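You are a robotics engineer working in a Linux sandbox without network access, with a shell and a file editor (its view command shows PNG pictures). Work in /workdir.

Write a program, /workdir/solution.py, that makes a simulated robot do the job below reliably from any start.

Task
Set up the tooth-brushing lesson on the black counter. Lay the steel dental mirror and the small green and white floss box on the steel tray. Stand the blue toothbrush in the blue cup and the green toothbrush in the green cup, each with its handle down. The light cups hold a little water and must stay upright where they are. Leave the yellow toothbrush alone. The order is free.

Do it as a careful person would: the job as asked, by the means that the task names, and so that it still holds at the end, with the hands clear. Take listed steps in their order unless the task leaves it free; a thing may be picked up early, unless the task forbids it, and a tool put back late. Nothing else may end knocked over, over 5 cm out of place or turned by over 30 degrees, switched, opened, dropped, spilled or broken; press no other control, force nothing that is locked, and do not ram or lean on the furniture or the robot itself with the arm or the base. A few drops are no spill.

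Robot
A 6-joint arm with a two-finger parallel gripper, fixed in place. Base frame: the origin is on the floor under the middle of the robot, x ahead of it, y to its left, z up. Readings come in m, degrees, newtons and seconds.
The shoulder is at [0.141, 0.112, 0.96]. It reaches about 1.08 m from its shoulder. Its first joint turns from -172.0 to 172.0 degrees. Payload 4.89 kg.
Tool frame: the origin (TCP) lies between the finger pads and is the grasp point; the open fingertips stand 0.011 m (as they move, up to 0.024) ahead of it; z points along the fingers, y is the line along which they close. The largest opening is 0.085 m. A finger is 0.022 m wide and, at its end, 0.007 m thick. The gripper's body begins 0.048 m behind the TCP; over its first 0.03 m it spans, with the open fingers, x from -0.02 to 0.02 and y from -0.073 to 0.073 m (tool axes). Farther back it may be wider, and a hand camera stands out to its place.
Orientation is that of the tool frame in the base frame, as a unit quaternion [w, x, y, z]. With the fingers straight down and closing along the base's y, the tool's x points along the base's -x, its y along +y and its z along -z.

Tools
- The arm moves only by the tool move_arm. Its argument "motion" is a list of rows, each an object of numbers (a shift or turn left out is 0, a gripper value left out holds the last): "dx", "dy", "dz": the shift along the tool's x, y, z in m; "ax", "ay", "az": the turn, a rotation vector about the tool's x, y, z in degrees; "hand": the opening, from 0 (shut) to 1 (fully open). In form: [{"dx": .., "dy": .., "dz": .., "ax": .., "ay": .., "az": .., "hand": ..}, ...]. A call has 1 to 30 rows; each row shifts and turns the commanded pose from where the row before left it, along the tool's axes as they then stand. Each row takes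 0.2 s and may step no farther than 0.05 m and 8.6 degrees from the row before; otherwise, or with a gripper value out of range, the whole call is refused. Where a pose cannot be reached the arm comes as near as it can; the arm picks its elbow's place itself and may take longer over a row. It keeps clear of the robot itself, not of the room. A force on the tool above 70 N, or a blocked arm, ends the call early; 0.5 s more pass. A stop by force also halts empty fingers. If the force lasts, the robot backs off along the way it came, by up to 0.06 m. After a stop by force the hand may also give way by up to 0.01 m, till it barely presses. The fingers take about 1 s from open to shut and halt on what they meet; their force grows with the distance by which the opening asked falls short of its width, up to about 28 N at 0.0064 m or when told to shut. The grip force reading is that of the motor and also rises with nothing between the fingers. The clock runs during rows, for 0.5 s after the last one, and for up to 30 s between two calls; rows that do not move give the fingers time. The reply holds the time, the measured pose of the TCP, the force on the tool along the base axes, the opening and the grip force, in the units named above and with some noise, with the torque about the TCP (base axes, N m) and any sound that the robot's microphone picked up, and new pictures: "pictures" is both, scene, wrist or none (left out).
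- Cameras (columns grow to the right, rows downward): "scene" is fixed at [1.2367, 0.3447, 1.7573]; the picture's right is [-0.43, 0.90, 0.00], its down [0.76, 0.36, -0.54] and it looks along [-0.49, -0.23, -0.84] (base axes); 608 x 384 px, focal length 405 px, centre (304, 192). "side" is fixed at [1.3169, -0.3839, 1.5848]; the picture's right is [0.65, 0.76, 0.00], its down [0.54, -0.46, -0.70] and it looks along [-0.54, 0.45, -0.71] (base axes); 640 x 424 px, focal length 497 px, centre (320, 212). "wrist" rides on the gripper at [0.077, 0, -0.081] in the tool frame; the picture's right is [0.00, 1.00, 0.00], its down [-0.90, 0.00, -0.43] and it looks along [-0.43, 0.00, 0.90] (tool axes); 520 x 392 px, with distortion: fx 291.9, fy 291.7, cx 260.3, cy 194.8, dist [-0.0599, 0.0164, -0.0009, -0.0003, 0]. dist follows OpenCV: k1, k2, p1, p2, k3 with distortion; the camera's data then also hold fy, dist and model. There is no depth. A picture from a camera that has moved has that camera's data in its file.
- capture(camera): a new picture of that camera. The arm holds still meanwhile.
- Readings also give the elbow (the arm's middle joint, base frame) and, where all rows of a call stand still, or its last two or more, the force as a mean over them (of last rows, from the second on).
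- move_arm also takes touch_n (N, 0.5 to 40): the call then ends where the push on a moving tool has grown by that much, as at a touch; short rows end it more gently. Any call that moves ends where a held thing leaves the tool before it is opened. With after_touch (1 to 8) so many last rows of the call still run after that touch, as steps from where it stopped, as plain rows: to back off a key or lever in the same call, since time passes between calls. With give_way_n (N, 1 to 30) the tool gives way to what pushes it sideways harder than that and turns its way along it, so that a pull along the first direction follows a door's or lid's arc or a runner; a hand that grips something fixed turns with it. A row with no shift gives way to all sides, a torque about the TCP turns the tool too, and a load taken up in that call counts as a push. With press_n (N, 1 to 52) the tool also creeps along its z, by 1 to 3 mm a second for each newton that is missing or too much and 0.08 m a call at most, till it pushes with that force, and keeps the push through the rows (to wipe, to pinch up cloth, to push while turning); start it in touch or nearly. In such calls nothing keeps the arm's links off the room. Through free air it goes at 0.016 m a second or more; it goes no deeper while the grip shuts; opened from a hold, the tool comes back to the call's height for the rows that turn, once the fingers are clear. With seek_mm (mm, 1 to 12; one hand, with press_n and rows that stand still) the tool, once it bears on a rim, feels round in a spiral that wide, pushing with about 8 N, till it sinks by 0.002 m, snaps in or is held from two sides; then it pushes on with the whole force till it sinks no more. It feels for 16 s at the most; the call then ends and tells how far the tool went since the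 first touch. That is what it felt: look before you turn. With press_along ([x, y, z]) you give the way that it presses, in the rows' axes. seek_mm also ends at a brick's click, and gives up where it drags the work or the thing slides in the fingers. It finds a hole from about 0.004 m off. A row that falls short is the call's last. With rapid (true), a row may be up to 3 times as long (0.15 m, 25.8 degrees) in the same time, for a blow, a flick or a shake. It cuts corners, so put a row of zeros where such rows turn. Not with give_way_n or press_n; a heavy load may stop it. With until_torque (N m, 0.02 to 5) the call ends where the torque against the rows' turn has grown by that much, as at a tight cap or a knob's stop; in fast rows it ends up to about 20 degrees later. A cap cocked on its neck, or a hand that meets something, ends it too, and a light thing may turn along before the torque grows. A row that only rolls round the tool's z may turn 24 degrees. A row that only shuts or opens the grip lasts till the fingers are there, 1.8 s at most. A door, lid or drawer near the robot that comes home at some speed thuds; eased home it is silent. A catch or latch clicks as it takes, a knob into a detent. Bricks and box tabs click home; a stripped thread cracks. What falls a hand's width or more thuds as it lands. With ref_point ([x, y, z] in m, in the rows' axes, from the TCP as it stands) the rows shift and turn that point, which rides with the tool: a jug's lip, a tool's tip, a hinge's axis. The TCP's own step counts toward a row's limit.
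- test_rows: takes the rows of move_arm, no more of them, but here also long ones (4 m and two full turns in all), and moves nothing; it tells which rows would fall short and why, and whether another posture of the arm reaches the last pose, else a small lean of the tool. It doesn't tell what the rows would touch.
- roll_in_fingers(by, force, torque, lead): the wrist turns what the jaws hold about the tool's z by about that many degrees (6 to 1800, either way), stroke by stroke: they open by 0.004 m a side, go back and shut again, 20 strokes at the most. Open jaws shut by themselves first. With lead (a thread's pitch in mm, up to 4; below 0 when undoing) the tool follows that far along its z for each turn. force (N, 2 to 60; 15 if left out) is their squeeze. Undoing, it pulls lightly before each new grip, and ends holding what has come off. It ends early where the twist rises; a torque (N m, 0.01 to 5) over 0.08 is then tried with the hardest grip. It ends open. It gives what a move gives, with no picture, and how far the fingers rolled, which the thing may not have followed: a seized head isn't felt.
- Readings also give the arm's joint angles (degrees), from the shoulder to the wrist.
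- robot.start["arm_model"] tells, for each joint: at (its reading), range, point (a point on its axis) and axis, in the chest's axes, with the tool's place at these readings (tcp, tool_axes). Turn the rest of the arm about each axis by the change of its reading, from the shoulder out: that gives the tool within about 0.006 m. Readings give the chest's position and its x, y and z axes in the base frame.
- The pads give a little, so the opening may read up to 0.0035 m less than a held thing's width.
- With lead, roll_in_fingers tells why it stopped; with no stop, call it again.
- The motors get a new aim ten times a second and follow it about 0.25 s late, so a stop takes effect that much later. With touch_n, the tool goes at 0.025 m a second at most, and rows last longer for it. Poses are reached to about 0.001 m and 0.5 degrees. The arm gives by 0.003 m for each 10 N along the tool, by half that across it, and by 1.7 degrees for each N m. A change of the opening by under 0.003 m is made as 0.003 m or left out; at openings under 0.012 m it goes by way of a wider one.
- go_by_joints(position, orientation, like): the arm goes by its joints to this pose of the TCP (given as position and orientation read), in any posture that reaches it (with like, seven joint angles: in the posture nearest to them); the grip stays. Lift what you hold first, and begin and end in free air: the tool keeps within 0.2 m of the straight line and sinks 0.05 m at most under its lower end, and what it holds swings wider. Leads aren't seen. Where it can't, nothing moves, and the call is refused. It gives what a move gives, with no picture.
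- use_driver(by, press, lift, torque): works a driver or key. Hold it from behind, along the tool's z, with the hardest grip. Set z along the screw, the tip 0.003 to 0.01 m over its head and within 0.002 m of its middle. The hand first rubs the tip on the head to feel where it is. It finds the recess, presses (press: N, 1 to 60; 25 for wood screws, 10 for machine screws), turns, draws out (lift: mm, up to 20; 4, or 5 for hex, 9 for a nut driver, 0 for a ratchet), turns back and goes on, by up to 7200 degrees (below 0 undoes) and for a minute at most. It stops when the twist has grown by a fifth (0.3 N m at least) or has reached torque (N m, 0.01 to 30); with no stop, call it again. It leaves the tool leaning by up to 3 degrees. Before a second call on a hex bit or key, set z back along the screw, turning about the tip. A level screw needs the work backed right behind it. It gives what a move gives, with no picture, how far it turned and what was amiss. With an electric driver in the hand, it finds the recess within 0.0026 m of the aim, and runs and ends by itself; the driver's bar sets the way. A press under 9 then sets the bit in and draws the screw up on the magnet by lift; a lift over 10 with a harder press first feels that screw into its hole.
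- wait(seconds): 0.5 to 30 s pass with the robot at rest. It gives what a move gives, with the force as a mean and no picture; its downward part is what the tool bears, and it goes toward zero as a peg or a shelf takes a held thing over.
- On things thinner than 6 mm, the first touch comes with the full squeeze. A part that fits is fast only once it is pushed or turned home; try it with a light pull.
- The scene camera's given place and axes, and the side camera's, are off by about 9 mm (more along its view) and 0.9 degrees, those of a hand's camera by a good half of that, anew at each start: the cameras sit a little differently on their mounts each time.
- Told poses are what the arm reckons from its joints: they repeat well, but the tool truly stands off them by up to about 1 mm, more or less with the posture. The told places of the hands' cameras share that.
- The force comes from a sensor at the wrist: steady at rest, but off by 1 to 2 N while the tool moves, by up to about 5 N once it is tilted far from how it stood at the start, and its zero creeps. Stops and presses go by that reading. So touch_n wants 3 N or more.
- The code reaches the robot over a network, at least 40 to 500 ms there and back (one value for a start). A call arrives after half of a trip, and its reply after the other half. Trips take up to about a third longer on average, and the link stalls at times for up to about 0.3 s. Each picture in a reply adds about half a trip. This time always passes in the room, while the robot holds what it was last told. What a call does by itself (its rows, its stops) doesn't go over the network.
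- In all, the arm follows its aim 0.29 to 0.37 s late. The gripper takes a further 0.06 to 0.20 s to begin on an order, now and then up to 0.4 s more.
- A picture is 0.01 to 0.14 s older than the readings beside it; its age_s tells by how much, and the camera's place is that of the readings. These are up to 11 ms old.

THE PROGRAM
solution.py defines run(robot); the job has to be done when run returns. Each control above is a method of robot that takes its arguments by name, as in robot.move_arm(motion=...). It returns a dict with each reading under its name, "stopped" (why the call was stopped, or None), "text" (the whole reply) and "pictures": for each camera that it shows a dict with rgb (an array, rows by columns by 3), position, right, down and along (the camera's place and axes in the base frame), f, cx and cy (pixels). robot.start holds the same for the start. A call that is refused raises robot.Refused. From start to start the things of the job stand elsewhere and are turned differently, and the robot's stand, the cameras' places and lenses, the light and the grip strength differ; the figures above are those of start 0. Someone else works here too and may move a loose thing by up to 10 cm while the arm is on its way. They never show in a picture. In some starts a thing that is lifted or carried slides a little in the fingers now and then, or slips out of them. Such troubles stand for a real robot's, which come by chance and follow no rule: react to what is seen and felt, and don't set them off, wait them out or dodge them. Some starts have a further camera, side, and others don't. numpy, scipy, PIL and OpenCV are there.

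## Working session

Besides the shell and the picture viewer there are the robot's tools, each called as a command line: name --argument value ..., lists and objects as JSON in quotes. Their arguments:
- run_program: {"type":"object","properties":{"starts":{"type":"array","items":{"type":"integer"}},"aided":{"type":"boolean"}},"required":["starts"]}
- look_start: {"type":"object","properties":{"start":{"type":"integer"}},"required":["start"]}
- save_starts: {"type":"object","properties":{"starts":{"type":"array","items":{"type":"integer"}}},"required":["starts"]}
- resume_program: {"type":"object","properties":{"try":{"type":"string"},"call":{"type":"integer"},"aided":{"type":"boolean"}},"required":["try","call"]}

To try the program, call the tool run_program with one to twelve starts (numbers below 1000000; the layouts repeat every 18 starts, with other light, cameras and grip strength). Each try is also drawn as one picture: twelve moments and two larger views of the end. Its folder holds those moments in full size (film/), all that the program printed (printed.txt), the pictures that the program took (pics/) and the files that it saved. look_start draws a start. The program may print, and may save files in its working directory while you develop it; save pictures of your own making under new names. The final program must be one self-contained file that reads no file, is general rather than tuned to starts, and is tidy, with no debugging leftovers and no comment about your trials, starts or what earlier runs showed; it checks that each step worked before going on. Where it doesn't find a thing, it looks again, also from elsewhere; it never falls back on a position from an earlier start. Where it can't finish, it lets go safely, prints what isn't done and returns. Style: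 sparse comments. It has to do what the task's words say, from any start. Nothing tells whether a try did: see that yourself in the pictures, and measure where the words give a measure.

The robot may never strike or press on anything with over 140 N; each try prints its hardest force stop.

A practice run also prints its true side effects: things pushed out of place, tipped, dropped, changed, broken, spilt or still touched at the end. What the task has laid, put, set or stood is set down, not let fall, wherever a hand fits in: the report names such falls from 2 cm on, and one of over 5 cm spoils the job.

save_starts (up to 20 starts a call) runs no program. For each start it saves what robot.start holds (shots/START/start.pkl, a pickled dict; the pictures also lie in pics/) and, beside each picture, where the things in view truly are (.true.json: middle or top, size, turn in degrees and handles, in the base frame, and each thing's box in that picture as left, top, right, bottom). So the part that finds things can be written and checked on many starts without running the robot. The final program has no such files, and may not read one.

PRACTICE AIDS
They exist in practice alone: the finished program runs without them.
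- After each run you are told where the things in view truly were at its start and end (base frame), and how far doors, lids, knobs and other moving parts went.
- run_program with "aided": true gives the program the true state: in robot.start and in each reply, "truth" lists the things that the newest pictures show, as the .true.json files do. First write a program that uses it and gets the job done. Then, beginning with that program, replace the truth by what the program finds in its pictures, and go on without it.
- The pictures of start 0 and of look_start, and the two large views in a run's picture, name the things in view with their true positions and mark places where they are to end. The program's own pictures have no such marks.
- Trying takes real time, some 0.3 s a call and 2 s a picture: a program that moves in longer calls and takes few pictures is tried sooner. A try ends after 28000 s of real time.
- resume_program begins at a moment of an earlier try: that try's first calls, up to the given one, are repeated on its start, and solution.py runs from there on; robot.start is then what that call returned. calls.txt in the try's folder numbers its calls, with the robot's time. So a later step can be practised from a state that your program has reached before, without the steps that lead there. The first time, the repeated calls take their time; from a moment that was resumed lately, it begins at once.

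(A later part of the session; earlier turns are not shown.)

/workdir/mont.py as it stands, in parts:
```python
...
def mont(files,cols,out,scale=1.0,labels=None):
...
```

```bash
cd /workdir && cat dev/p6_job.py; ls runs/006_start9; cat runs/006_start9/log.txt; cat runs/006_start9/printed.txt
```

```text
# ---------------------------------------------------------------- the job

def moved_by(a, b, lever=0.08):
    change = inv(a) @ b
    return norm(change[:3, 3]) + lever * norm(turn_of(change))


class Job:
    def __init__(self, robot):
        self.robot, self.arm = robot, Arm(robot)
        mount = np.zeros(6)
        views = [View(picture, mount, self.arm.pose, self.arm.opening) if camera == "wrist" else View(picture, np.zeros(6))
                 for camera, picture in robot.start["pictures"].items()]
        self.scene = Scene(Counter(views), mount)
        self.plan = Planner(self.arm.kin, self.scene)
        self.load = None

    # ---- moving and looking

    def travel(self, goal):
        way = self.plan.route(self.arm.aim, goal, self.arm.opening, self.load)
        if not self.arm.follow(way, 0.8 if self.load else 1.0, **{}):
            self.arm.straight(above(self.arm.aim, 0.03))
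            raise Trouble("the arm was held up on its way")

    def snap(self):
        picture = self.robot.capture(camera="wrist")["pictures"]["wrist"]
        return View(picture, self.scene.mount, self.arm.pose, self.arm.opening)

    def observe(self):
        view = self.snap()
        if self.load:
            self.check_load(view)
        names = [name for name in SHAPES if name not in self.scene.placed and not (self.load and name == self.load[0])]
        return view, self.scene.update(view, names)

    def hover(self, target, yaws, aims):
        """Points the hand at the target from above, leaning outward where reach or room ask for it."""
        yaw, tilt = grid(yaws, np.arange(0, 49, 6) * DEG).T
        axis = np.cross(unit((target - self.arm.kin.base) * (1, 1, 0)), UP)
        axes = (turn(*(axis * tilt[:, None]).T) @ turn(z=yaw) @ FINGERS_DOWN)[:, :3, :3]
        extra = tilt / (12 * DEG) + 1.5 * (yaw != yaws[0])
        self.travel(self.plan.viewpoint(self.arm.aim, target, axes, aims, self.arm.opening, self.load, extra))

    def survey(self, names, offset=0.0):
        counter, views = self.scene.counter, []
        if self.arm.opening < 0.08:
            self.arm.set_opening(FULL_OPENING)
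        for side, along in product((1, -1), (0.5, 0.2, -0.1, -0.4)):
            yaws = counter.angle + side * np.array((90, 70, 110)) * DEG
            self.hover(counter.point(0.25, side * (along + offset)), yaws, [(0, 0, 0.4), (0, 0, 0.45)])
            views.append(self.snap())
        self.scene.survey(views, names)

    def locate(self, name, yaw=None):
        """Looks at a thing from close by; if it is not there, from other sides and then everywhere."""
        yaw = yaw_of(self.arm.aim) if yaw is None else yaw
        for spin, distance in ((0, 0.22), (90, 0.36), (-90, 0.36)):
            if name in self.scene.poses:
                yaws = yaw + (spin + np.array((0, 40, -40, 180))) * DEG
                sides = (0.09, -0.09) if self.load else (0,)
                self.hover(self.scene.poses[name][:3, 3], yaws, grid((0,), sides, (distance, distance + 0.06)))
                if name in self.observe()[1]:
                    return
        if not self.load:
            self.survey([name], 0.08)
            if name not in self.scene.missed:
                return
        raise Trouble(f"the {name} is not to be seen")

    # ---- taking

    def take(self, name, choose):
        """Grasps the thing as `choose` says, after a last look from just above it."""
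        arm, scene = self.arm, self.scene
        for _ in range(4):
            grip = choose()
            self.locate(name, None if grip is None else yaw_of(scene.poses[name] @ grip))
            grip = choose()
            if grip is None:
                return False
            expected = scene.poses[name]
            arm.set_opening(free_opening(name))
            self.travel(expected @ grip @ shift(z=-0.07))
            if name in self.observe()[1] and moved_by(expected, scene.poses[name]) < 0.008:
                break
        else:
            raise Trouble(f"the {name} does not stay where it was seen")
        tool = scene.poses[name] @ grip
        fine = arm.straight(tool @ shift(z=-0.025))
        fine = fine and arm.straight(above(tool, 0.003), 0.2, touch_n=4)
        if fine and name != "floss box" and not arm.straight(above(tool, -0.005), 0.05, touch_n=4):
            tool = above(arm.pose, 0.0012)
        if not fine:
            arm.straight(tool @ shift(z=-0.07))
            raise Trouble(f"the fingers met something on the way to the {name}")
        arm.straight(tool)
        arm.set_opening(0)
        if abs(arm.opening - width_of(name) + 0.001) > 0.0045:
            arm.set_opening(free_opening(name))
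            arm.straight(tool @ shift(z=-0.07))
            raise Trouble(f"the fingers did not close on the {name}")
        held = inv(arm.pose) @ scene.poses[name]
        held[1, 3] = 0
        self.load, self.grip_width = (name, held), arm.opening
        self.bias = None
        self.check_load(self.snap())
        arm.straight(above(arm.aim, 0.03), 0.3)
        return True

    def check_load(self, view):
        name, held = self.load
        if self.arm.opening < self.grip_width * 0.35:
            self.load = None
            self.scene.missed.add(name)
            raise Trouble(f"the {name} slipped out of the fingers")
        view.hide(view.open, box_corners(*solid(name, view.tool @ held)))

    # ---- delivering

    def let_go(self, opening, retreat):
        self.arm.set_opening(opening)
        name, held = self.load
        pose, self.load = self.arm.pose @ held, None
        self.arm.straight(retreat, 0.3)
        return name, pose

    def lay(self, choose, base=None):
        """Lays the load down where `choose` says; `base` is the thing that it is laid on."""
        arm, scene, name = self.arm, self.scene, self.load[0]
        for _ in range(4):
            tool, cost = choose()
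            if base:
                self.locate(base, yaw_of(tool))
                tool, cost = choose()
            if not np.isfinite(cost):
                raise Trouble(f"there is no room for the {name}")
            expected, held = scene.poses.get(base), self.load[1]
            self.travel(above(tool, 0.07))
            shown = self.observe()[1]
            if moved_by(held, self.load[1]) < 0.004 and (
                    not base or base in shown and moved_by(expected, scene.poses[base]) < 0.008):
                break
        else:
            raise Trouble(f"the {base} does not stay where it was seen")
        arm.straight(above(tool, 0.025))
        arm.straight(above(tool, -0.006), 0.1, touch_n=3.5)
        if arm.pose[2, 3] - tool[2, 3] > 0.009:
            arm.straight(above(tool, 0.07))
            raise Trouble(f"the {name} met something on its way down")
        if name == "floss box":
            arm.straight(above(arm.aim, 0.0005))
        return self.let_go(free_opening(name) - 0.008, above(arm.aim, 0.07))[1]

    def stand(self, name):
        arm, scene, cup = self.arm, self.scene, GOALS[name]
        for _ in range(4):
            tool, cost = self.plan.into_cup(*self.load)
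            expected = scene.poses[cup]
            axes = between(tool, turn(z=yaw_of(tool)) @ FINGERS_DOWN, np.linspace(0, 0.8, 5))[:, :3, :3]
            aims = [(x, y, z) for z in (0.2, 0.25, 0.3) for x in (0, -0.04, 0.04) for y in (0.55 * z, -0.55 * z)]
            self.travel(self.plan.viewpoint(arm.aim, expected[:3, 3] + 0.04 * UP, axes, aims, arm.opening, self.load,
                                            np.linspace(0, 2, 5)))
            if cup not in self.observe()[1]:
                self.locate(cup)
            elif moved_by(expected, scene.poses[cup], 0) < 0.01:
                break
        else:
            raise Trouble(f"the {cup} does not stay where it was seen")
        tool, cost = self.plan.into_cup(*self.load)
        if not np.isfinite(cost):
            raise Trouble(f"there is no room to reach into the {cup}")
        along = (tool @ self.load[1])[:3, 0]
        self.travel(frame(origin=0.11 * along) @ tool)
        self.observe()
        arm.straight(frame(origin=0.02 * along) @ tool, 0.4)
        arm.straight(tool, 0.1, touch_n=3.5)
        self.observe()
        pose = self.let_go(free_opening(name), arm.aim @ shift(z=-0.05))[1]
        return scene.poses[cup] @ in_cup(yaw_of(inv(scene.poses[cup]) @ pose), 31 * DEG)

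    def deliver(self, name):
        scene, goal = self.scene, GOALS[name]
        if goal in scene.missed:
            self.locate(goal)
        if not self.take(name, lambda: self.plan.pick(name)[0]):
            def any_grip():
                grips = self.plan.grasps(name, anywhere=True)[0]
                return grips[0] if len(grips) else None
            if not self.take(name, any_grip):
                raise Trouble(f"there is no room to grasp the {name}")
            near = scene.poses[name][:3, 3]
            pose = self.lay(lambda: self.plan.onto_counter(*self.load, near))
            scene.poses[name] = lying(*pose[:2, 3], yaw_of(pose), TOP + SHAPES[name].height)
            return
        pose = self.stand(name) if "brush" in name else self.lay(lambda: self.plan.onto_tray(*self.load), goal)
        scene.placed[name] = inv(scene.poses[goal]) @ pose
        del scene.poses[name]
        self.locate(goal)

    def work(self):
        self.survey(list(SHAPES))
        for name in GOALS:
            for _ in range(3):
                if name in self.scene.placed:
                    break
                try:
                    self.deliver(name)
                except Trouble as trouble:
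                    print(trouble)
                    if self.load:
                        return


def run(robot):
    Job(robot).work()
calls.txt
film
film.png
log.txt
pics
printed.txt
shots.pkl
solution.py
 36.9 pic 8 /deliver:mirror/take:mirror/locate:mirror shown ['blue brush', 'green cup', 'mirror', 'tray'] missed 
 38.9   call 19 /deliver:mirror/take:mirror z 1.0043 open 0.0304 0.2 F [0.2, 0.1, 0.3]  
 40.6 pic 9 /deliver:mirror/take:mirror shown ['mirror'] missed 
 45.9   call 24 /deliver:mirror/take:mirror z 0.8034 open 0.0304 0.0 F [0.7, 0.5, 0.4] stopped in row 6: the force on the tool changed by as much a 
 48.4   call 26 /deliver:mirror/take:mirror z 0.8044 open 0.0088 30.8 F [-0.1, 0.3, 0.2]  
 52.9 pic 11 /deliver:mirror/lay:tray/locate:tray shown ['tray'] missed 
 54.9 pic 12 /deliver:mirror/lay:tray shown ['tray'] missed 
 58.7   call 34 /deliver:mirror/lay:tray z 0.8085 open 0.0088 30.7 F [-0.5, 0.0, 1.0] stopped in row 8: the force on the tool changed by as much a 
 60.0   call 35 /deliver:mirror/lay:tray/let_go z 0.8085 open 0.0221 0.0 F [0.2, -0.1, 0.4]  
 64.0 pic 13 /deliver:mirror/locate:tray shown ['blue cup', 'tray'] missed 
 67.6 pic 14 /deliver:floss box/take:floss box/locate:floss box shown ['blue brush', 'floss box', 'tray'] missed 
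 69.5   call 41 /deliver:floss box/take:floss box z 1.0087 open 0.072 0.1 F [0.2, 0.0, 0.3]  
 71.2 pic 15 /deliver:floss box/take:floss box shown ['floss box'] missed 
 78.0   call 47 /deliver:floss box/take:floss box z 0.8053 open 0.0464 28.2 F [0.0, 0.4, 0.7]  
 82.7 pic 17 /deliver:floss box/lay:tray/locate:tray shown ['tray', 'yellow brush'] missed 
 84.9 pic 18 /deliver:floss box/lay:tray shown ['blue cup', 'tray'] missed 
 88.7   call 55 /deliver:floss box/lay:tray z 0.8092 open 0.0464 28.5 F [0.1, 0.2, 0.5] stopped in row 8: the force on the tool changed by as much a 
 91.2   call 57 /deliver:floss box/lay:tray/let_go z 0.8092 open 0.064 0.0 F [0.1, 0.2, 0.8]  
 95.2 pic 19 /deliver:floss box/locate:tray shown ['blue brush', 'blue cup', 'tray', 'yellow brush'] missed 
100.3 pic 20 /deliver:green brush/take:green brush/locate:green brush shown ['green brush', 'green cup'] missed 
102.2   call 63 /deliver:green brush/take:green brush z 1.006 open 0.0304 0.1 F [-0.1, 0.3, 0.3]  
103.9 pic 21 /deliver:green brush/take:green brush shown ['green brush'] missed 
109.3   call 68 /deliver:green brush/take:green brush z 0.8048 open 0.0301 0.2 F [-0.1, -0.2, 0.2] stopped in row 6: the force on the tool changed by as much a 
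112.1   call 70 /deliver:green brush/take:green brush z 0.8055 open 0.012 30.4 F [0.3, -0.1, 0.2]  
117.0 pic 23 /deliver:green brush/stand:green brush shown ['green cup', 'laptop'] missed 
119.8 pic 24 /deliver:green brush/stand:green brush shown [] missed 
124.2 pic 25 /deliver:green brush/stand:green brush shown ['green cup'] missed 
125.7   call 80 /deliver:green brush/stand:green brush/let_go z 0.8986 open 0.0301 0.1 F [2.1, 0.0, 0.9]  
130.8 pic 26 /deliver:green brush/locate:green cup shown ['green cup', 'laptop'] missed 
135.5 pic 27 /deliver:blue brush/take:blue brush/locate:blue brush shown ['blue brush', 'blue cup', 'tray'] missed 
136.9   call 86 /deliver:blue brush/take:blue brush z 1.0049 open 0.0301 0.1 F [0.0, -0.2, 0.0]  
138.5 pic 28 /deliver:blue brush/take:blue brush shown ['blue brush'] missed 
143.9   call 91 /deliver:blue brush/take:blue brush z 0.8048 open 0.0301 0.1 F [-0.2, 0.0, 0.8] stopped in row 6: the force on the tool changed by as much a 
146.7   call 93 /deliver:blue brush/take:blue brush z 0.8055 open 0.012 30.8 F [-0.2, 0.2, 0.1]  
154.6 pic 30 /deliver:blue brush/stand:blue brush shown ['blue cup', 'yellow brush'] missed 
157.8 pic 31 /deliver:blue brush/stand:blue brush shown [] missed 
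162.1 pic 32 /deliver:blue brush/stand:blue brush shown ['blue cup'] missed 
163.5   call 103 /deliver:blue brush/stand:blue brush/let_go z 0.8991 open 0.0301 0.0 F [1.4, -1.0, 0.1]  
167.8 pic 33 /deliver:blue brush/locate:blue cup shown ['blue cup', 'tray', 'yellow brush'] missed 
```

View /workdir/runs/006_start9/film.png

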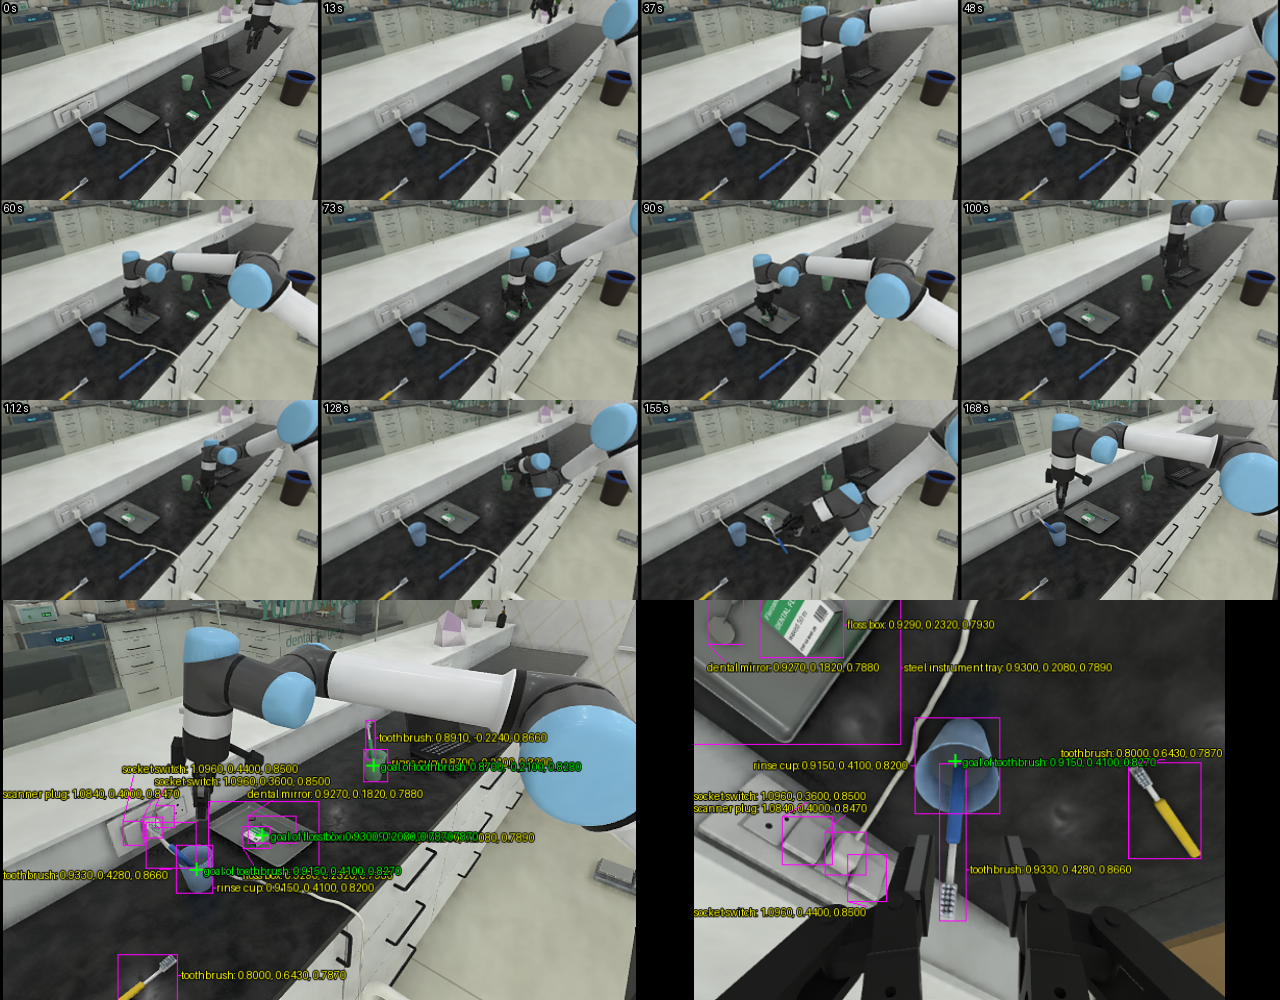

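```bash
cd /workdir && cat mont.py; ls runs/006_start9/pics | head -50; ls runs/006_start9/film; cat runs/006_start9/calls.txt | head -30
```

```text
import sys,cv2,numpy as np
def mont(files,cols,out,scale=1.0,labels=None):
    ims=[f if isinstance(f,np.ndarray) else cv2.imread(f) for f in files]
    ims=[cv2.resize(i,None,fx=scale,fy=scale,interpolation=cv2.INTER_CUBIC if scale>1 else cv2.INTER_AREA) if scale!=1 else i for i in ims]
    h=max(i.shape[0] for i in ims); w=max(i.shape[1] for i in ims)
    rows=(len(ims)+cols-1)//cols
    M=np.zeros((rows*h,cols*w,3),np.uint8)
    for k,i in enumerate(ims):
        r,c=divmod(k,cols); M[r*h:r*h+i.shape[0],c*w:c*w+i.shape[1]]=i
        l=labels[k] if labels else (files[k][-28:] if isinstance(files[k],str) else str(k))
        cv2.putText(M,l,(c*w+3,r*h+14),0,0.45,(0,0,255),1)
    cv2.imwrite(out,M)
if __name__=='__main__':
    mont(sys.argv[4:],int(sys.argv[2]),sys.argv[1],float(sys.argv[3]))
000_scene.json
000_scene.png
000_side.json
000_side.png
000_wrist.json
000_wrist.png
002_wrist.json
002_wrist.png
005_wrist.json
005_wrist.png
007_wrist.json
007_wrist.png
010_wrist.json
010_wrist.png
013_wrist.json
013_wrist.png
015_wrist.json
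015_wrist.png
018_wrist.json
018_wrist.png
020_wrist.json
020_wrist.png
023_wrist.json
023_wrist.png
026_wrist.json
026_wrist.png
034_wrist.json
034_wrist.png
037_wrist.json
037_wrist.png
040_wrist.json
040_wrist.png
047_wrist.json
047_wrist.png
050_wrist.json
050_wrist.png
053_wrist.json
053_wrist.png
060_wrist.json
060_wrist.png
063_wrist.json
063_wrist.png
066_wrist.json
066_wrist.png
075_wrist.json
075_wrist.png
078_wrist.json
078_wrist.png
081_wrist.json
081_wrist.png
00_0s.png
01_13s.png
02_37s.png
03_48s.png
04_60s.png
05_73s.png
06_90s.png
07_100s.png
08_112s.png
09_128s.png
10_155s.png
11_168s.png
1 4.8 s move_arm
2 4.8 s capture
3 7.3 s move_arm
4 7.4 s capture
5 10.1 s move_arm
6 10.1 s capture
7 12.7 s move_arm
8 12.8 s capture
9 18.5 s move_arm
10 18.6 s capture
11 21.0 s move_arm
12 21.1 s capture
13 23.6 s move_arm
14 23.7 s capture
15 26.2 s move_arm
16 26.3 s capture
17 36.9 s move_arm
18 37.0 s capture
19 38.9 s move_arm
20 40.6 s move_arm
21 40.7 s capture
22 42.4 s move_arm
23 44.1 s move_arm
24 45.9 s move_arm
25 47.1 s move_arm
26 48.4 s move_arm
27 48.5 s capture
28 50.2 s move_arm
29 52.9 s move_arm
30 52.9 s capture
```

```bash
cd /workdir && cat > dev/show.py <<'E'
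import sys,pickle,cv2,numpy as np
sys.path.insert(0,'/workdir')
from mont import mont
d=pickle.load(open(sys.argv[1]+'/shots.pkl','rb'))
cols=int(sys.argv[2]); sc=float(sys.argv[3])
idx=[]
for a in sys.argv[4:]:
    if '-' in a: x,y=a.split('-'); idx+=range(int(x),min(int(y)+1,len(d['shots'])))
    else: idx.append(int(a))
mont([np.ascontiguousarray(np.asarray(d['shots'][i]['pic']['rgb'],np.uint8)[...,::-1]) for i in idx],cols,'/workdir/v/a.png',sc,['%d %s'%(i,d['shots'][i]['tag'][-34:]) for i in idx])
E
python3 dev/show.py runs/006_start9 4 0.75 8-19
```

```text
(no output)
```

View /workdir/v/a.png

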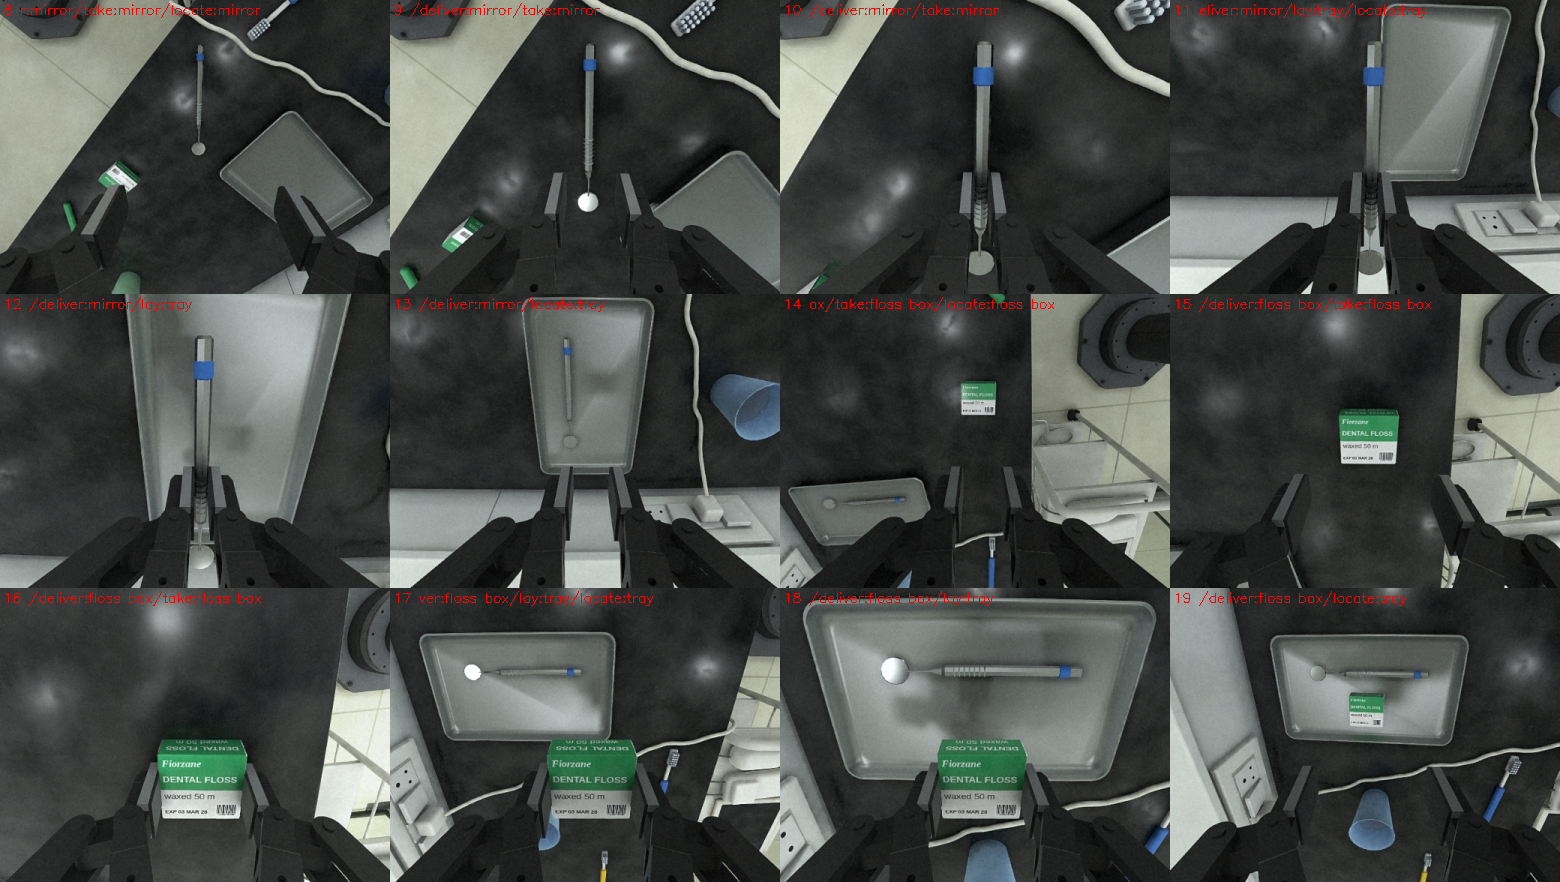

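```bash
cd /workdir && python3 dev/show.py runs/006_start9 4 0.75 21-33
```

```text
(no output)
```

View /workdir/v/a.png

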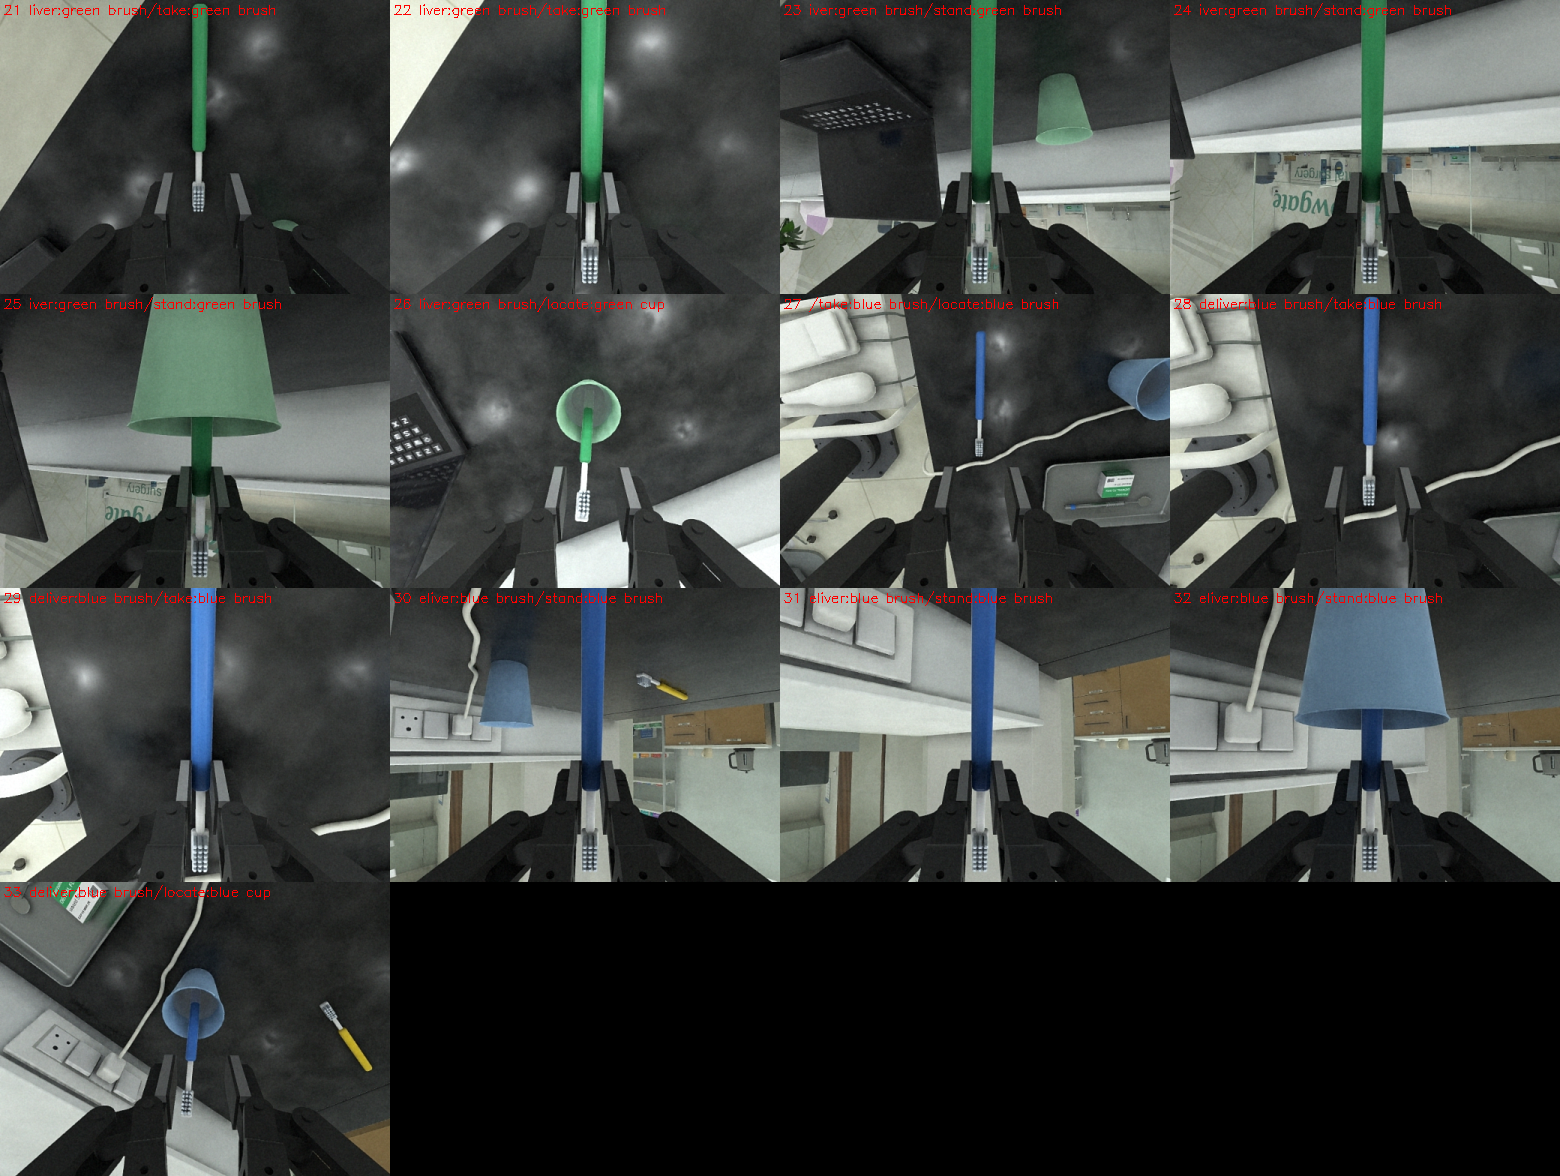

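run_program --starts '[1,2,3,4,5,6,7,8]' --aided true

```text
start 1: the program ran to its end; ended at 224 s after 119 calls; force stops 0; side effects: none; picture: runs/007_start1/film.png
truly, at the start (base frame, m): dental mirror middle [0.736, 0.063, 0.784], turned 178.0 degrees; steel instrument tray middle [0.852, 0.18, 0.789], turned 177.0 degrees; floss box middle [0.597, 0.026, 0.789], turned 179.0 degrees; toothbrush middle [0.608, 0.53, 0.787], turned 132.0 degrees; rinse cup middle [0.598, 0.339, 0.82], turned -87.0 degrees; toothbrush middle [0.609, -0.196, 0.787], turned 78.0 degrees; rinse cup middle [0.749, -0.218, 0.82], turned 128.0 degrees
truly, at the end (base frame, m): dental mirror middle [0.85, 0.207, 0.788], turned 177.0 degrees; steel instrument tray middle [0.852, 0.18, 0.789], turned 177.0 degrees; floss box middle [0.852, 0.154, 0.793], turned 177.0 degrees; toothbrush middle [0.608, 0.53, 0.787], turned 132.0 degrees; rinse cup middle [0.598, 0.339, 0.82], turned -87.0 degrees; toothbrush middle [0.779, -0.09, 0.787], turned -44.0 degrees; rinse cup middle [0.749, -0.218, 0.82], turned 128.0 degrees; first upper drawer middle [0.672, -0.078, 0.595], slid to 0.0 (shut 0.0, open 0.3)
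truly, parts that move: socket switch turns from 0 (shut) to 14 (open) degrees: -0 at the start, -0 to -0 on the way, -0 at the end; socket switch turns from 0 (shut) to 14 (open) degrees: -0 at the start, -0 to -0 on the way, -0 at the end; socket switch turns from 0 (shut) to 14 (open) degrees: -0 at the start, -0 to -0 on the way, -0 at the end; laptop lid turns from 0 (shut) to 125 (open) degrees: 108.1 at the start, 108.1 to 108.1 on the way, 108.1 at the end; first upper drawer slides from 0 (shut) to 300 (open) mm: 0 at the start, 0 to 0 on the way, 0 at the end; first medium drawer slides from 0 (shut) to 300 (open) mm: 0 at the start, 0 to 0 on the way, 0 at the end
the mirror does not stay where it was seen
the mirror does not stay where it was seen
the arm was held up on its way

start 2: the program ran to its end; ended at 134 s after 67 calls; force stops 0; side effects: carton is still touched; picture: runs/007_start2/film.png
truly, at the start (base frame, m): dental mirror middle [0.6, -0.356, 0.784], turned -45.0 degrees; steel instrument tray middle [0.716, -0.528, 0.789], turned -45.0 degrees; floss box middle [0.484, -0.399, 0.789], turned 116.0 degrees; toothbrush middle [0.899, -0.084, 0.787], turned 37.0 degrees; rinse cup middle [1.08, -0.319, 0.82], turned 92.0 degrees; toothbrush middle [0.571, -0.721, 0.787], turned -67.0 degrees; rinse cup middle [0.327, -0.731, 0.82], turned -11.0 degrees
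truly, at the end (base frame, m): dental mirror middle [0.696, -0.548, 0.788], turned -45.0 degrees; steel instrument tray middle [0.717, -0.528, 0.789], turned -45.0 degrees; floss box middle [0.736, -0.51, 0.849], turned -45.0 degrees; toothbrush middle [0.899, -0.084, 0.787], turned 37.0 degrees; rinse cup middle [1.08, -0.319, 0.82], turned 92.0 degrees; toothbrush middle [0.571, -0.721, 0.787], turned -67.0 degrees; rinse cup middle [0.327, -0.731, 0.82], turned -11.0 degrees; socket switch middle [0.959, -0.52, 0.85], turned to -0.0 degrees (shut 0.0, open 14.0); scanner plug middle [0.979, -0.483, 0.847], turned -135.0 degrees; socket switch middle [1.015, -0.464, 0.85], turned to -0.0 degrees (shut 0.0, open 14.0); first upper drawer middle [0.421, -0.601, 0.595], slid to 0.0 (shut 0.0, open 0.3); toothbrush middle [0.932, -0.129, 0.787], turned -135.0 degrees
truly, parts that move: socket switch turns from 0 (shut) to 14 (open) degrees: -0 at the start, -0 to -0 on the way, -0 at the end; laptop lid turns from 0 (shut) to 125 (open) degrees: 108.1 at the start, 108.1 to 108.1 on the way, 108.1 at the end; socket switch turns from 0 (shut) to 14 (open) degrees: -0 at the start, -0 to -0 on the way, -0 at the end; socket switch turns from 0 (shut) to 14 (open) degrees: -0 at the start, -0 to -0 on the way, -0 at the end; first upper drawer slides from 0 (shut) to 300 (open) mm: 0 at the start, 0 to 0 on the way, 0 at the end
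the fingers did not close on the floss box
the floss box met something on its way down

start 3: the program ran to its end; ended at 193 s after 107 calls; force stops 0; side effects: none; picture: runs/007_start3/film.png
truly, at the start (base frame, m): dental mirror middle [0.82, 0.045, 0.784], turned 95.0 degrees; steel instrument tray middle [0.944, -0.027, 0.789], turned -94.0 degrees; floss box middle [0.601, -0.157, 0.789], turned -71.0 degrees; toothbrush middle [0.641, 0.402, 0.787], turned 47.0 degrees; rinse cup middle [0.694, 0.133, 0.82], turned -164.0 degrees; toothbrush middle [0.862, -0.273, 0.787], turned 157.0 degrees; rinse cup middle [0.768, -0.135, 0.82], turned 18.0 degrees
truly, at the end (base frame, m): dental mirror middle [0.915, -0.028, 0.788], turned -95.0 degrees; steel instrument tray middle [0.944, -0.027, 0.789], turned -94.0 degrees; floss box middle [0.965, -0.029, 0.793], turned 86.0 degrees; toothbrush middle [0.716, 0.12, 0.866], turned -32.0 degrees; rinse cup middle [0.694, 0.133, 0.82], turned -164.0 degrees; toothbrush middle [0.718, 0.015, 0.786], turned 113.0 degrees; rinse cup middle [0.769, -0.137, 0.82], turned 18.0 degrees; toothbrush middle [0.75, 0.431, 0.787], turned -90.0 degrees; socket switch middle [1.046, 0.31, 0.85], turned to -0.0 degrees (shut 0.0, open 14.0); scanner plug middle [1.034, 0.35, 0.847], turned -90.0 degrees
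truly, parts that move: socket switch turns from 0 (shut) to 14 (open) degrees: -0 at the start, -0 to -0 on the way, -0 at the end; laptop lid turns from 0 (shut) to 125 (open) degrees: 108.1 at the start, 108.1 to 108.1 on the way, 108.1 at the end; socket switch turns from 0 (shut) to 14 (open) degrees: -0 at the start, -0 to -0 on the way, -0 at the end; socket switch turns from 0 (shut) to 14 (open) degrees: -0 at the start, -0 to -0 on the way, -0 at the end; first upper drawer slides from 0 (shut) to 300 (open) mm: 0 at the start, 0 to 0 on the way, 0 at the end; first medium drawer slides from 0 (shut) to 300 (open) mm: 0 at the start, 0 to 0 on the way, 0 at the end; trolley side cupboard door turns from 0 (shut) to 100 (open) degrees: 0 at the start, 0 to 0 on the way, 0 at the end

start 4: the program ran to its end; ended at 215 s after 110 calls; force stops 0; side effects: toothbrush is still touched; picture: runs/007_start4/film.png
truly, at the start (base frame, m): dental mirror middle [0.625, 0.155, 0.784], turned 175.0 degrees; steel instrument tray middle [0.873, -0.063, 0.789], turned 79.0 degrees; floss box middle [0.591, -0.236, 0.789], turned 165.0 degrees; toothbrush middle [0.838, 0.275, 0.787], turned 8.0 degrees; rinse cup middle [0.577, 0.057, 0.82], turned -73.0 degrees; toothbrush middle [0.788, -0.445, 0.787], turned -82.0 degrees; rinse cup middle [0.896, -0.312, 0.82], turned 134.0 degrees
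truly, at the end (base frame, m): dental mirror middle [0.845, -0.058, 0.788], turned 79.0 degrees; steel instrument tray middle [0.873, -0.063, 0.789], turned 79.0 degrees; floss box middle [0.899, -0.07, 0.793], turned 79.0 degrees; toothbrush middle [0.838, 0.275, 0.787], turned 8.0 degrees; rinse cup middle [0.577, 0.057, 0.82], turned -73.0 degrees; toothbrush middle [0.789, -0.445, 0.818], turned -82.0 degrees; rinse cup middle [0.896, -0.312, 0.82], turned 134.0 degrees; laptop lid middle [0.752, -0.568, 0.884], turned to 108.1 degrees (shut 0.0, open 125.0); laptop middle [0.633, -0.542, 0.788], turned -102.0 degrees; first upper drawer middle [0.672, -0.078, 0.595], slid to 0.0 (shut 0.0, open 0.3)
truly, parts that move: socket switch turns from 0 (shut) to 14 (open) degrees: -0 at the start, -0 to -0 on the way, -0 at the end; socket switch turns from 0 (shut) to 14 (open) degrees: -0 at the start, -0 to -0 on the way, -0 at the end; socket switch turns from 0 (shut) to 14 (open) degrees: -0 at the start, -0 to -0 on the way, -0 at the end; laptop lid turns from 0 (shut) to 125 (open) degrees: 108.1 at the start, 108.1 to 108.1 on the way, 108.1 at the end; first upper drawer slides from 0 (shut) to 300 (open) mm: 0 at the start, 0 to 0 on the way, 0 at the end
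the fingers did not close on the floss box
there is no free way

start 5: the program ran to its end; ended at 203 s after 144 calls; force stops 0; side effects: toothbrush on the floor; toothbrush was dropped, not set down; picture: runs/007_start5/film.png
truly, at the start (base frame, m): dental mirror middle [0.641, 0.155, 0.784], turned 166.0 degrees; steel instrument tray middle [0.886, 0.045, 0.789], turned 29.0 degrees; floss box middle [0.628, -0.103, 0.789], turned -178.0 degrees; toothbrush middle [0.674, 0.464, 0.787], turned 89.0 degrees; rinse cup middle [0.614, 0.43, 0.82], turned 93.0 degrees; toothbrush middle [0.645, -0.246, 0.787], turned 130.0 degrees; rinse cup middle [0.98, -0.242, 0.82], turned -53.0 degrees
truly, at the end (base frame, m): dental mirror middle [0.641, 0.155, 0.784], turned 166.0 degrees; steel instrument tray middle [0.886, 0.045, 0.789], turned 29.0 degrees; floss box middle [0.874, 0.068, 0.793], turned -151.0 degrees; toothbrush middle [0.52, 0.605, 0.006], turned -50.0 degrees; rinse cup middle [0.643, 0.417, 0.82], turned 98.0 degrees; toothbrush middle [0.985, -0.265, 0.866], turned -76.0 degrees; rinse cup middle [0.98, -0.24, 0.82], turned -53.0 degrees; toothbrush middle [0.713, 0.52, 0.787], turned -90.0 degrees; mouth scanner middle [0.32, 0.396, 0.644], turned -86.0 degrees; scanner plug middle [1.034, 0.4, 0.847], turned -90.0 degrees
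truly, parts that move: socket switch turns from 0 (shut) to 14 (open) degrees: -0 at the start, -0 to -0 on the way, -0 at the end; laptop lid turns from 0 (shut) to 125 (open) degrees: 108.1 at the start, 108.1 to 108.1 on the way, 108.1 at the end; socket switch turns from 0 (shut) to 14 (open) degrees: -0 at the start, -0 to -0 on the way, -0 at the end; socket switch turns from 0 (shut) to 14 (open) degrees: -0 at the start, -0 to -0 on the way, -0 at the end; first upper drawer slides from 0 (shut) to 300 (open) mm: 0 at the start, 0 to 0 on the way, 0 at the end
the mirror does not stay where it was seen
the mirror does not stay where it was seen
the mirror does not stay where it was seen

start 6: the program ran to its end; ended at 200 s after 114 calls; force stops 0; side effects: carton broken; picture: runs/007_start6/film.png
truly, at the start (base frame, m): dental mirror middle [0.595, 0.178, 0.784], turned -172.0 degrees; steel instrument tray middle [0.83, 0.175, 0.789], turned 0.0 degrees; floss box middle [0.574, 0.043, 0.789], turned 175.0 degrees; toothbrush middle [0.729, 0.421, 0.787], turned -16.0 degrees; rinse cup middle [0.768, 0.336, 0.82], turned -90.0 degrees; toothbrush middle [0.595, -0.254, 0.787], turned 119.0 degrees; rinse cup middle [0.79, -0.159, 0.82], turned -113.0 degrees
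truly, at the end (base frame, m): dental mirror middle [0.827, 0.147, 0.788], turned -180.0 degrees; steel instrument tray middle [0.83, 0.175, 0.789], turned 0.0 degrees; floss box middle [0.829, 0.2, 0.793], turned -179.0 degrees; toothbrush middle [0.779, 0.358, 0.866], turned 64.0 degrees; rinse cup middle [0.768, 0.336, 0.82], turned -90.0 degrees; toothbrush middle [0.788, -0.133, 0.866], turned 91.0 degrees; rinse cup middle [0.79, -0.159, 0.82], turned -113.0 degrees; scanner plug middle [0.984, 0.35, 0.847], turned -90.0 degrees; socket switch middle [0.996, 0.31, 0.85], turned to -0.0 degrees (shut 0.0, open 14.0); socket switch middle [0.996, 0.39, 0.85], turned to -0.0 degrees (shut 0.0, open 14.0); toothbrush middle [0.7, 0.61, 0.787], turned -90.0 degrees
truly, parts that move: socket switch turns from 0 (shut) to 14 (open) degrees: -0 at the start, -0 to -0 on the way, -0 at the end; socket switch turns from 0 (shut) to 14 (open) degrees: -0 at the start, -0 to -0 on the way, -0 at the end; socket switch turns from 0 (shut) to 14 (open) degrees: -0 at the start, -0 to -0 on the way, -0 at the end; laptop lid turns from 0 (shut) to 125 (open) degrees: 108.1 at the start, 108.1 to 108.1 on the way, 108.1 at the end; first upper drawer slides from 0 (shut) to 300 (open) mm: 0 at the start, 0 to 0 on the way, 0 at the end; trolley side cupboard door turns from 0 (shut) to 100 (open) degrees: 0 at the start, 0 to 0 on the way, 0 at the end
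the fingers met something on the way to the green brush

start 7: the program ran to its end; ended at 215 s after 118 calls; force stops 0; side effects: carton broken; picture: runs/007_start7/film.png
truly, at the start (base frame, m): dental mirror middle [0.635, 0.055, 0.784], turned -39.0 degrees; steel instrument tray middle [0.865, 0.043, 0.789], turned 171.0 degrees; floss box middle [0.745, -0.088, 0.789], turned 177.0 degrees; toothbrush middle [0.776, 0.174, 0.787], turned -180.0 degrees; rinse cup middle [0.634, 0.362, 0.82], turned 101.0 degrees; toothbrush middle [0.87, -0.328, 0.787], turned -47.0 degrees; rinse cup middle [0.964, -0.115, 0.82], turned 163.0 degrees
truly, at the end (base frame, m): dental mirror middle [0.857, 0.016, 0.788], turned -9.0 degrees; steel instrument tray middle [0.865, 0.043, 0.789], turned 171.0 degrees; floss box middle [0.869, 0.068, 0.793], turned 171.0 degrees; toothbrush middle [0.613, 0.376, 0.866], turned 149.0 degrees; rinse cup middle [0.634, 0.362, 0.82], turned 101.0 degrees; toothbrush middle [0.976, -0.138, 0.866], turned -65.0 degrees; rinse cup middle [0.964, -0.115, 0.82], turned 163.0 degrees; toothbrush middle [0.75, 0.468, 0.787], turned -90.0 degrees; scanner plug middle [1.034, 0.3, 0.847], turned -90.0 degrees; socket switch middle [1.046, 0.34, 0.85], turned to -0.0 degrees (shut 0.0, open 14.0)
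truly, parts that move: socket switch turns from 0 (shut) to 14 (open) degrees: -0 at the start, -0 to -0 on the way, -0 at the end; socket switch turns from 0 (shut) to 14 (open) degrees: -0 at the start, -0 to -0 on the way, -0 at the end; socket switch turns from 0 (shut) to 14 (open) degrees: -0 at the start, -0 to -0 on the way, -0 at the end; laptop lid turns from 0 (shut) to 125 (open) degrees: 108.1 at the start, 108.1 to 108.1 on the way, 108.1 at the end; first upper drawer slides from 0 (shut) to 300 (open) mm: 0 at the start, 0 to 0 on the way, 0 at the end; first medium drawer slides from 0 (shut) to 300 (open) mm: 0 at the start, 0 to 0 on the way, 0 at the end
the fingers did not close on the green brush

start 8: the program ran to its end; ended at 94 s after 56 calls; force stops 0; side effects: carton is still touched; picture: runs/007_start8/film.png
truly, at the start (base frame, m): dental mirror middle [0.791, 0.017, 0.784], turned 0.0 degrees; steel instrument tray middle [0.993, -0.144, 0.789], turned -89.0 degrees; floss box middle [0.733, -0.039, 0.789], turned -114.0 degrees; toothbrush middle [0.681, 0.254, 0.787], turned -19.0 degrees; rinse cup middle [0.973, 0.157, 0.82], turned 40.0 degrees; toothbrush middle [0.733, -0.376, 0.787], turned 32.0 degrees; rinse cup middle [0.976, -0.413, 0.82], turned -152.0 degrees
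truly, at the end (base frame, m): dental mirror middle [0.963, -0.125, 0.788], turned -89.0 degrees; steel instrument tray middle [0.993, -0.144, 0.789], turned -89.0 degrees; floss box middle [0.967, -0.144, 0.854], turned -88.0 degrees; toothbrush middle [0.681, 0.254, 0.787], turned -19.0 degrees; rinse cup middle [0.973, 0.157, 0.82], turned 40.0 degrees; toothbrush middle [0.733, -0.376, 0.787], turned 32.0 degrees; rinse cup middle [0.976, -0.413, 0.82], turned -152.0 degrees
truly, parts that move: socket switch turns from 0 (shut) to 14 (open) degrees: -0 at the start, -0 to -0 on the way, -0 at the end; laptop lid turns from 0 (shut) to 125 (open) degrees: 108.1 at the start, 108.1 to 108.1 on the way, 108.1 at the end
the floss box met something on its way down
```

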